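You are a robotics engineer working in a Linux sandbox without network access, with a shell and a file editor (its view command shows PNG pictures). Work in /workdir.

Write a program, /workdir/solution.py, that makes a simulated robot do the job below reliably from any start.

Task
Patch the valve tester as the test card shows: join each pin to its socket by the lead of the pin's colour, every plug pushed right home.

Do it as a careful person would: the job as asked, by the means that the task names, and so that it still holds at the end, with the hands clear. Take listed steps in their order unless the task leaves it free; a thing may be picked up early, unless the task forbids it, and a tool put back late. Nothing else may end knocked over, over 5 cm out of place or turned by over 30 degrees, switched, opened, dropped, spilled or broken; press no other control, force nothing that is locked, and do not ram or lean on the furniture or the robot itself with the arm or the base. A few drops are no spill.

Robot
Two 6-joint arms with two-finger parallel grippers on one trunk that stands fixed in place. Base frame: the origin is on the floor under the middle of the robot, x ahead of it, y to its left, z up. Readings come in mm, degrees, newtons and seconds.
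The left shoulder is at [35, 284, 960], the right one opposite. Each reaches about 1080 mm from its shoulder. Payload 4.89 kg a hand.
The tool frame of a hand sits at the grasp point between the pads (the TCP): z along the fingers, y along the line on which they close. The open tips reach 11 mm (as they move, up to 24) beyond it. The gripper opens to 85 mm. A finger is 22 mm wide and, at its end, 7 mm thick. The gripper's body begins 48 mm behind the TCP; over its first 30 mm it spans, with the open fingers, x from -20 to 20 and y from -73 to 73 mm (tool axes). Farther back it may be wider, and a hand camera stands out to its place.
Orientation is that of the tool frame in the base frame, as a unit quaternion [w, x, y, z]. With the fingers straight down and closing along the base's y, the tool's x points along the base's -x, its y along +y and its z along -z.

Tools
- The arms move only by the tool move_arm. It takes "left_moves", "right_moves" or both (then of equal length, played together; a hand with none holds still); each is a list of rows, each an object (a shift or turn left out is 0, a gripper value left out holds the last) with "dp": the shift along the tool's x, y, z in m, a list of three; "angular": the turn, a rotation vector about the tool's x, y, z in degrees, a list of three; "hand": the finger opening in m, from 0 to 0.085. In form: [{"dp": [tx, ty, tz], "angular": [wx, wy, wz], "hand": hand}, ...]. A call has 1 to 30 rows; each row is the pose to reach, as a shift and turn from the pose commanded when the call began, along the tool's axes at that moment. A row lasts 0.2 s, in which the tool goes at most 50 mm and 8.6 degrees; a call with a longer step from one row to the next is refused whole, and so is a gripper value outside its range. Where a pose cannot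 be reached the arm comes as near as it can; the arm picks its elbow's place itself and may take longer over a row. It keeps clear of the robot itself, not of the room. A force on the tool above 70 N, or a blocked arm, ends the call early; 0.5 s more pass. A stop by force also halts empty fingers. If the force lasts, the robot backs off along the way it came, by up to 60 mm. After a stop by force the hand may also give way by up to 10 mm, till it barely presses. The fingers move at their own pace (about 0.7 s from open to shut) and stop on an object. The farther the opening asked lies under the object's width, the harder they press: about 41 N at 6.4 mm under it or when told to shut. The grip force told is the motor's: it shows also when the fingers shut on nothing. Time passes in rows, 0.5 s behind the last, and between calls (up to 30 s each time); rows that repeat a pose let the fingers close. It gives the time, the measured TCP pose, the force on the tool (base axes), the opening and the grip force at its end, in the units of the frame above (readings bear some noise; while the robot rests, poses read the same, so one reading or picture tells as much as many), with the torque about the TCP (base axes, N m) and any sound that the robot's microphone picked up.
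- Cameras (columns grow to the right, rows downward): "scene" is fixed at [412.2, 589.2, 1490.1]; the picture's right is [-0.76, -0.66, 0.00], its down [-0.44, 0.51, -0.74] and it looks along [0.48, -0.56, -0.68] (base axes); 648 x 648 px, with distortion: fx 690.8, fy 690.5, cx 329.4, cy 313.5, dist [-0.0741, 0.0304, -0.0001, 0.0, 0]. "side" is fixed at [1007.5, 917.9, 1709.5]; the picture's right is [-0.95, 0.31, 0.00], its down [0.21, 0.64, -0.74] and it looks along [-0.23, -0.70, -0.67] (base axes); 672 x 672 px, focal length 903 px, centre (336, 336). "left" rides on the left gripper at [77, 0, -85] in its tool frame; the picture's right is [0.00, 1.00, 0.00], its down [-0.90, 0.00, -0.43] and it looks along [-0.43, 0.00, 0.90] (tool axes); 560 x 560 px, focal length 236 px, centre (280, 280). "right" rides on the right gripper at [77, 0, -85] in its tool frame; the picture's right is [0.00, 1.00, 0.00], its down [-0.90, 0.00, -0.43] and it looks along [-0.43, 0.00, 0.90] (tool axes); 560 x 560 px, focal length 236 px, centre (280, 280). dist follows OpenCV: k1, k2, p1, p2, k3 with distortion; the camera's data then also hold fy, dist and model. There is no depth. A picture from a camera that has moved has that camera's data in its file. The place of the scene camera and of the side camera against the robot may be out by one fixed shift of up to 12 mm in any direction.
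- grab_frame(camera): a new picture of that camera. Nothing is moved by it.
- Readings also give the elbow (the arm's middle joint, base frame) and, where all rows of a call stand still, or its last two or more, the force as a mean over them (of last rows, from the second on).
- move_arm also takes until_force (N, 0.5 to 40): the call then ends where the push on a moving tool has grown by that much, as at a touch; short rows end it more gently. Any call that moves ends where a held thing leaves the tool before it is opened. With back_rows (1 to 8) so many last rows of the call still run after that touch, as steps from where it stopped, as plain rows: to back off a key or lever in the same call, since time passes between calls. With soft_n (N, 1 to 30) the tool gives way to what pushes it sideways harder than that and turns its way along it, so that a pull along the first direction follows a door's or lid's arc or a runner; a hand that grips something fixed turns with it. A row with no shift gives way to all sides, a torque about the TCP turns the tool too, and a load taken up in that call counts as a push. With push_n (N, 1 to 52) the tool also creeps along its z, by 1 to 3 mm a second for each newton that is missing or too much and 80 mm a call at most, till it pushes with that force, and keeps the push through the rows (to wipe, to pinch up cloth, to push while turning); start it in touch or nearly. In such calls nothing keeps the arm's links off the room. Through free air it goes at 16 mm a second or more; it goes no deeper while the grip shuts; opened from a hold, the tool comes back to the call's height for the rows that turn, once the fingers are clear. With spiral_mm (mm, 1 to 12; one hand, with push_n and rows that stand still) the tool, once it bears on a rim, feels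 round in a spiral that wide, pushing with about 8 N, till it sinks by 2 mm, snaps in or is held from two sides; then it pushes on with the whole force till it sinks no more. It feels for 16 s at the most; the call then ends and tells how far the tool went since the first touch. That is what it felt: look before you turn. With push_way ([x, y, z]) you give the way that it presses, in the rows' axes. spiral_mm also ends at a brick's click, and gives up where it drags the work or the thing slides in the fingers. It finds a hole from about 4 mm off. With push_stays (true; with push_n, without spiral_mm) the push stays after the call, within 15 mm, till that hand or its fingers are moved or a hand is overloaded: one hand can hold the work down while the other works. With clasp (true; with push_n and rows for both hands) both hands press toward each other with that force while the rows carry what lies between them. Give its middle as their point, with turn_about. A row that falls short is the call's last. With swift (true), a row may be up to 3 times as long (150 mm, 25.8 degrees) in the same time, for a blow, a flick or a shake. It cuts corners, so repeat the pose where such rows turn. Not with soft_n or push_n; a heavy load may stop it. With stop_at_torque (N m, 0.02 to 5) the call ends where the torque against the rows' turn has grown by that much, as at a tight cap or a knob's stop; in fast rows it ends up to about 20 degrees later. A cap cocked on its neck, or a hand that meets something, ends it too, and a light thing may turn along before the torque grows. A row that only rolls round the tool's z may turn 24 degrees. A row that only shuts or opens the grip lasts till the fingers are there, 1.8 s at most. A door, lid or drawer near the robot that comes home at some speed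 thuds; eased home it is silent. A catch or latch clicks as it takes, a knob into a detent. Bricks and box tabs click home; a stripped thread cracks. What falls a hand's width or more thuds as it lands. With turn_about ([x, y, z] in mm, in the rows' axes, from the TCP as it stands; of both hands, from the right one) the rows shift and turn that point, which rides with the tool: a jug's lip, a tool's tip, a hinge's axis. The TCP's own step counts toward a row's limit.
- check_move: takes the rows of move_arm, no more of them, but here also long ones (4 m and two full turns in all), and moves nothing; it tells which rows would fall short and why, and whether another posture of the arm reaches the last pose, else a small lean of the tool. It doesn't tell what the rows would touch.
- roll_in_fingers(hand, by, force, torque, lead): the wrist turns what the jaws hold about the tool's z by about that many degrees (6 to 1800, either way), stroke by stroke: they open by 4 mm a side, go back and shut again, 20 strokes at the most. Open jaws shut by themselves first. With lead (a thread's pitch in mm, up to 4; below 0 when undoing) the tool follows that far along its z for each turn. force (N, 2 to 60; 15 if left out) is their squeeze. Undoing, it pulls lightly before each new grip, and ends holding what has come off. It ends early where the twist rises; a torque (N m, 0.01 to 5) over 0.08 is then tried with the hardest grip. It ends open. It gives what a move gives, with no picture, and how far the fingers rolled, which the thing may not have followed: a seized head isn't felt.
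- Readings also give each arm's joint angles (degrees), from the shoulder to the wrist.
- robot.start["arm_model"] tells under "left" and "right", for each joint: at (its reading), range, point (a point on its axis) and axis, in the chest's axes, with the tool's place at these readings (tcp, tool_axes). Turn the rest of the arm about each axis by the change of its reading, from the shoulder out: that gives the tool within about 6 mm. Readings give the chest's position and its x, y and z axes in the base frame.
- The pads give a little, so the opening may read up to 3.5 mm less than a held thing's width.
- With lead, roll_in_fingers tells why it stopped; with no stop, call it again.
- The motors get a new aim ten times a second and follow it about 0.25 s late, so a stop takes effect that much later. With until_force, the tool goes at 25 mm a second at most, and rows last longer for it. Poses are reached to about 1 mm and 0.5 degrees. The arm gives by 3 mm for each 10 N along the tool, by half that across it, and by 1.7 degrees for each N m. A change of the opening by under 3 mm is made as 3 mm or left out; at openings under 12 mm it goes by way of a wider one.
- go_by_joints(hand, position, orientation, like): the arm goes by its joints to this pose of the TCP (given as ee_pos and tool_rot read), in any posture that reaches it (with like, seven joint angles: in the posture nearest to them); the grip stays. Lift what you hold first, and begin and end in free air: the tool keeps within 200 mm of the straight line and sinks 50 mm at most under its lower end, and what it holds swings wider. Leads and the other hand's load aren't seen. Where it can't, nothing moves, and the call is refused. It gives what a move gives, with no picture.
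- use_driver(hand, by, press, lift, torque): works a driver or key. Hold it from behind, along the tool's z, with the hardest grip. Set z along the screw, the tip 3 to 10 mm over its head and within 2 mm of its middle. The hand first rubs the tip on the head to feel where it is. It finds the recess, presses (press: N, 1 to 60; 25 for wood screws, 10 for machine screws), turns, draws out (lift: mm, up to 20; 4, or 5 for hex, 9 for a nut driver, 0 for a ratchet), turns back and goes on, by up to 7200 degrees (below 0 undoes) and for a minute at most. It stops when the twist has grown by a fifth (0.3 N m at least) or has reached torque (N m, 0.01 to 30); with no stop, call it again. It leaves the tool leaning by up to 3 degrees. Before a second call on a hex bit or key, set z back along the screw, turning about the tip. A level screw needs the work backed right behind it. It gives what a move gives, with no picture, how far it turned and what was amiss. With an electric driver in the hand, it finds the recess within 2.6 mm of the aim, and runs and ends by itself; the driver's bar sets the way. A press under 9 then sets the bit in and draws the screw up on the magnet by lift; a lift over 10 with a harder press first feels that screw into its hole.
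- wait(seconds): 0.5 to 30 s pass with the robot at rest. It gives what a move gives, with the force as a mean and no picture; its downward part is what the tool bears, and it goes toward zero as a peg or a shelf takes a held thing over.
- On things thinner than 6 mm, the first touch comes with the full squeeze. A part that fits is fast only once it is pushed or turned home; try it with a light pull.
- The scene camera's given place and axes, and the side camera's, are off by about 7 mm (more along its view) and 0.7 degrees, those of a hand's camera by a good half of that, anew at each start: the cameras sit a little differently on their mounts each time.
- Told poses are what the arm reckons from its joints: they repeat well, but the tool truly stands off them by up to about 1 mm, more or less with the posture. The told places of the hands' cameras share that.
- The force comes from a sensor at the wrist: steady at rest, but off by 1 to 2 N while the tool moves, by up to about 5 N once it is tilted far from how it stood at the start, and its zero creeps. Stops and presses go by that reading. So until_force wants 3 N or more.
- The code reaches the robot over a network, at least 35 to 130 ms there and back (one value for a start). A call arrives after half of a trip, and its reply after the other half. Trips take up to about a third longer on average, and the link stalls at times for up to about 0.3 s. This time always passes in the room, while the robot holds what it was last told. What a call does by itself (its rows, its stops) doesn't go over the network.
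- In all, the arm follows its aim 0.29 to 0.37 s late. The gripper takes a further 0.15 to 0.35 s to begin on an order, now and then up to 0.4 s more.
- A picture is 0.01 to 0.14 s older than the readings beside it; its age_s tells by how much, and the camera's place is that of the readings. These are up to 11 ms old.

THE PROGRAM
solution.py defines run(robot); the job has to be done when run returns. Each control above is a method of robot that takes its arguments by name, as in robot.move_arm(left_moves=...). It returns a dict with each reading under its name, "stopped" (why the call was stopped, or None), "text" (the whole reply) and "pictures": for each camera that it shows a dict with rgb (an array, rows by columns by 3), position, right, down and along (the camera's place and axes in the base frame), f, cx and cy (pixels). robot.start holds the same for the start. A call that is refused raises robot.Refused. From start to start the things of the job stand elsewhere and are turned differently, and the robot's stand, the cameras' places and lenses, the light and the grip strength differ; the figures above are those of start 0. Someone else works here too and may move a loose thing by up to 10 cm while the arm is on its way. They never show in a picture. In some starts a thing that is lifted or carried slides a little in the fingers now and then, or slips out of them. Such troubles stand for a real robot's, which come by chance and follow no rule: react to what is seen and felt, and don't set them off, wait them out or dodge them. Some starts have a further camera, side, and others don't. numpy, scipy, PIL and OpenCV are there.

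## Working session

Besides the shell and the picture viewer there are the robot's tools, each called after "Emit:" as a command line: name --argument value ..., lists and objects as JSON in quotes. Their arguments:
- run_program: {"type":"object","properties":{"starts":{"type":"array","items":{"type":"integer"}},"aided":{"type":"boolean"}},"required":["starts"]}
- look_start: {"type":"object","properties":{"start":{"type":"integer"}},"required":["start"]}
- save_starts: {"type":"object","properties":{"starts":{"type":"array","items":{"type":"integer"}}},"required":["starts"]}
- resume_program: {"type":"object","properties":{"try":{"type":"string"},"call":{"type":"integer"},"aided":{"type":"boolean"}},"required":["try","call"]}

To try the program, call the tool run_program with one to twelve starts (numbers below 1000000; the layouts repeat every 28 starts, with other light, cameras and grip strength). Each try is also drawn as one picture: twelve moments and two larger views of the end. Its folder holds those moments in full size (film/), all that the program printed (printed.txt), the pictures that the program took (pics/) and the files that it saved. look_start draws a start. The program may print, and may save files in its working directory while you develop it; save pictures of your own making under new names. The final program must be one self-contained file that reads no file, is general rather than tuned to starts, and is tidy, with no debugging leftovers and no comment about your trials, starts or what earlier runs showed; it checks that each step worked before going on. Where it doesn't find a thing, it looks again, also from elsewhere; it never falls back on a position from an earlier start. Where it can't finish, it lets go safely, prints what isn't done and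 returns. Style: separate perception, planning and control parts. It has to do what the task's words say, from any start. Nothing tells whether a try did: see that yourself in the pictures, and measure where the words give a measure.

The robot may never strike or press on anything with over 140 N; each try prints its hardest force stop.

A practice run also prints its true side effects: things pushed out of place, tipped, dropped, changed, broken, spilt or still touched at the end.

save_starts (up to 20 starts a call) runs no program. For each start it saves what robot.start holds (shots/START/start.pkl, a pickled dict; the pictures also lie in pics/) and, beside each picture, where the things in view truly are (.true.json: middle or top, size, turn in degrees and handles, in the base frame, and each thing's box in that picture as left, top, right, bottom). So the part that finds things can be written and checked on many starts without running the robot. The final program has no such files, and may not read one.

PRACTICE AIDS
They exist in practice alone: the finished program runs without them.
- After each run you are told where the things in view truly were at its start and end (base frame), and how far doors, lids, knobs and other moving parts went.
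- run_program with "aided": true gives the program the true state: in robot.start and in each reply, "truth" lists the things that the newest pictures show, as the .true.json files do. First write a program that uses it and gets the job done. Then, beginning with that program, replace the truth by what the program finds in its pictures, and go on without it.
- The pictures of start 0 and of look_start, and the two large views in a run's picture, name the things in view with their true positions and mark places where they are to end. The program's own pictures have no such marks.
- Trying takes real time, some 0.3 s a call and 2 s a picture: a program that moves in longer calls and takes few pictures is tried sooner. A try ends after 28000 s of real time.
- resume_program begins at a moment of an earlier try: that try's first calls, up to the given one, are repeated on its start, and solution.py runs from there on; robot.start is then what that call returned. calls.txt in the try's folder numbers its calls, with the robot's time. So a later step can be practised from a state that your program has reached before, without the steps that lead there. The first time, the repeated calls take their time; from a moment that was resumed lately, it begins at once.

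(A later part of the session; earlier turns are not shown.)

View /workdir/v/a.png

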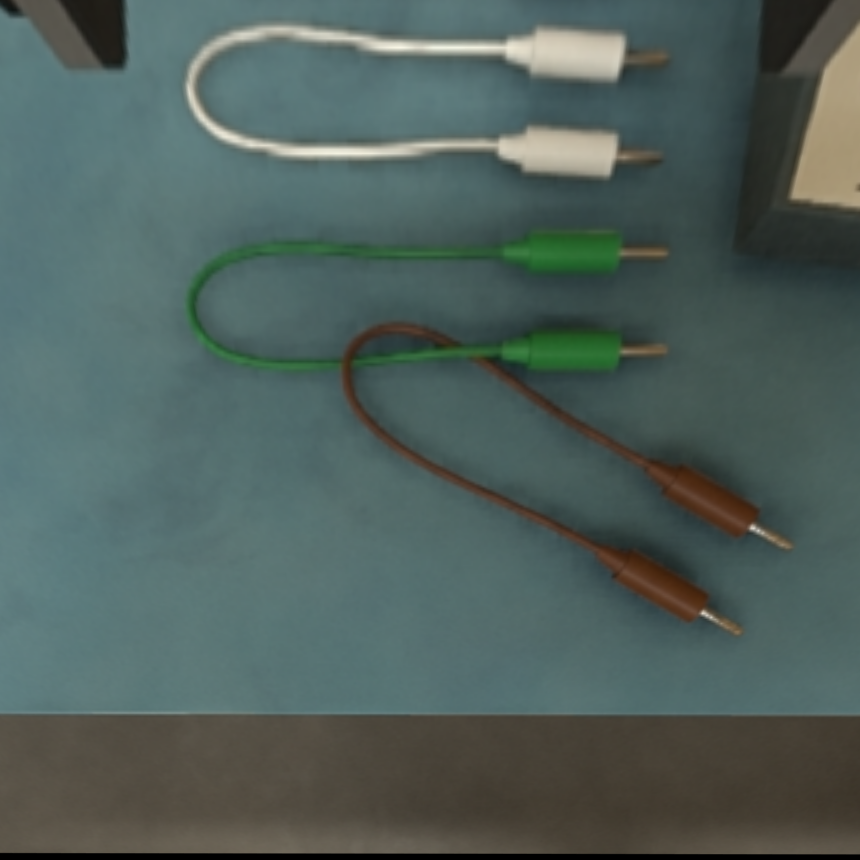

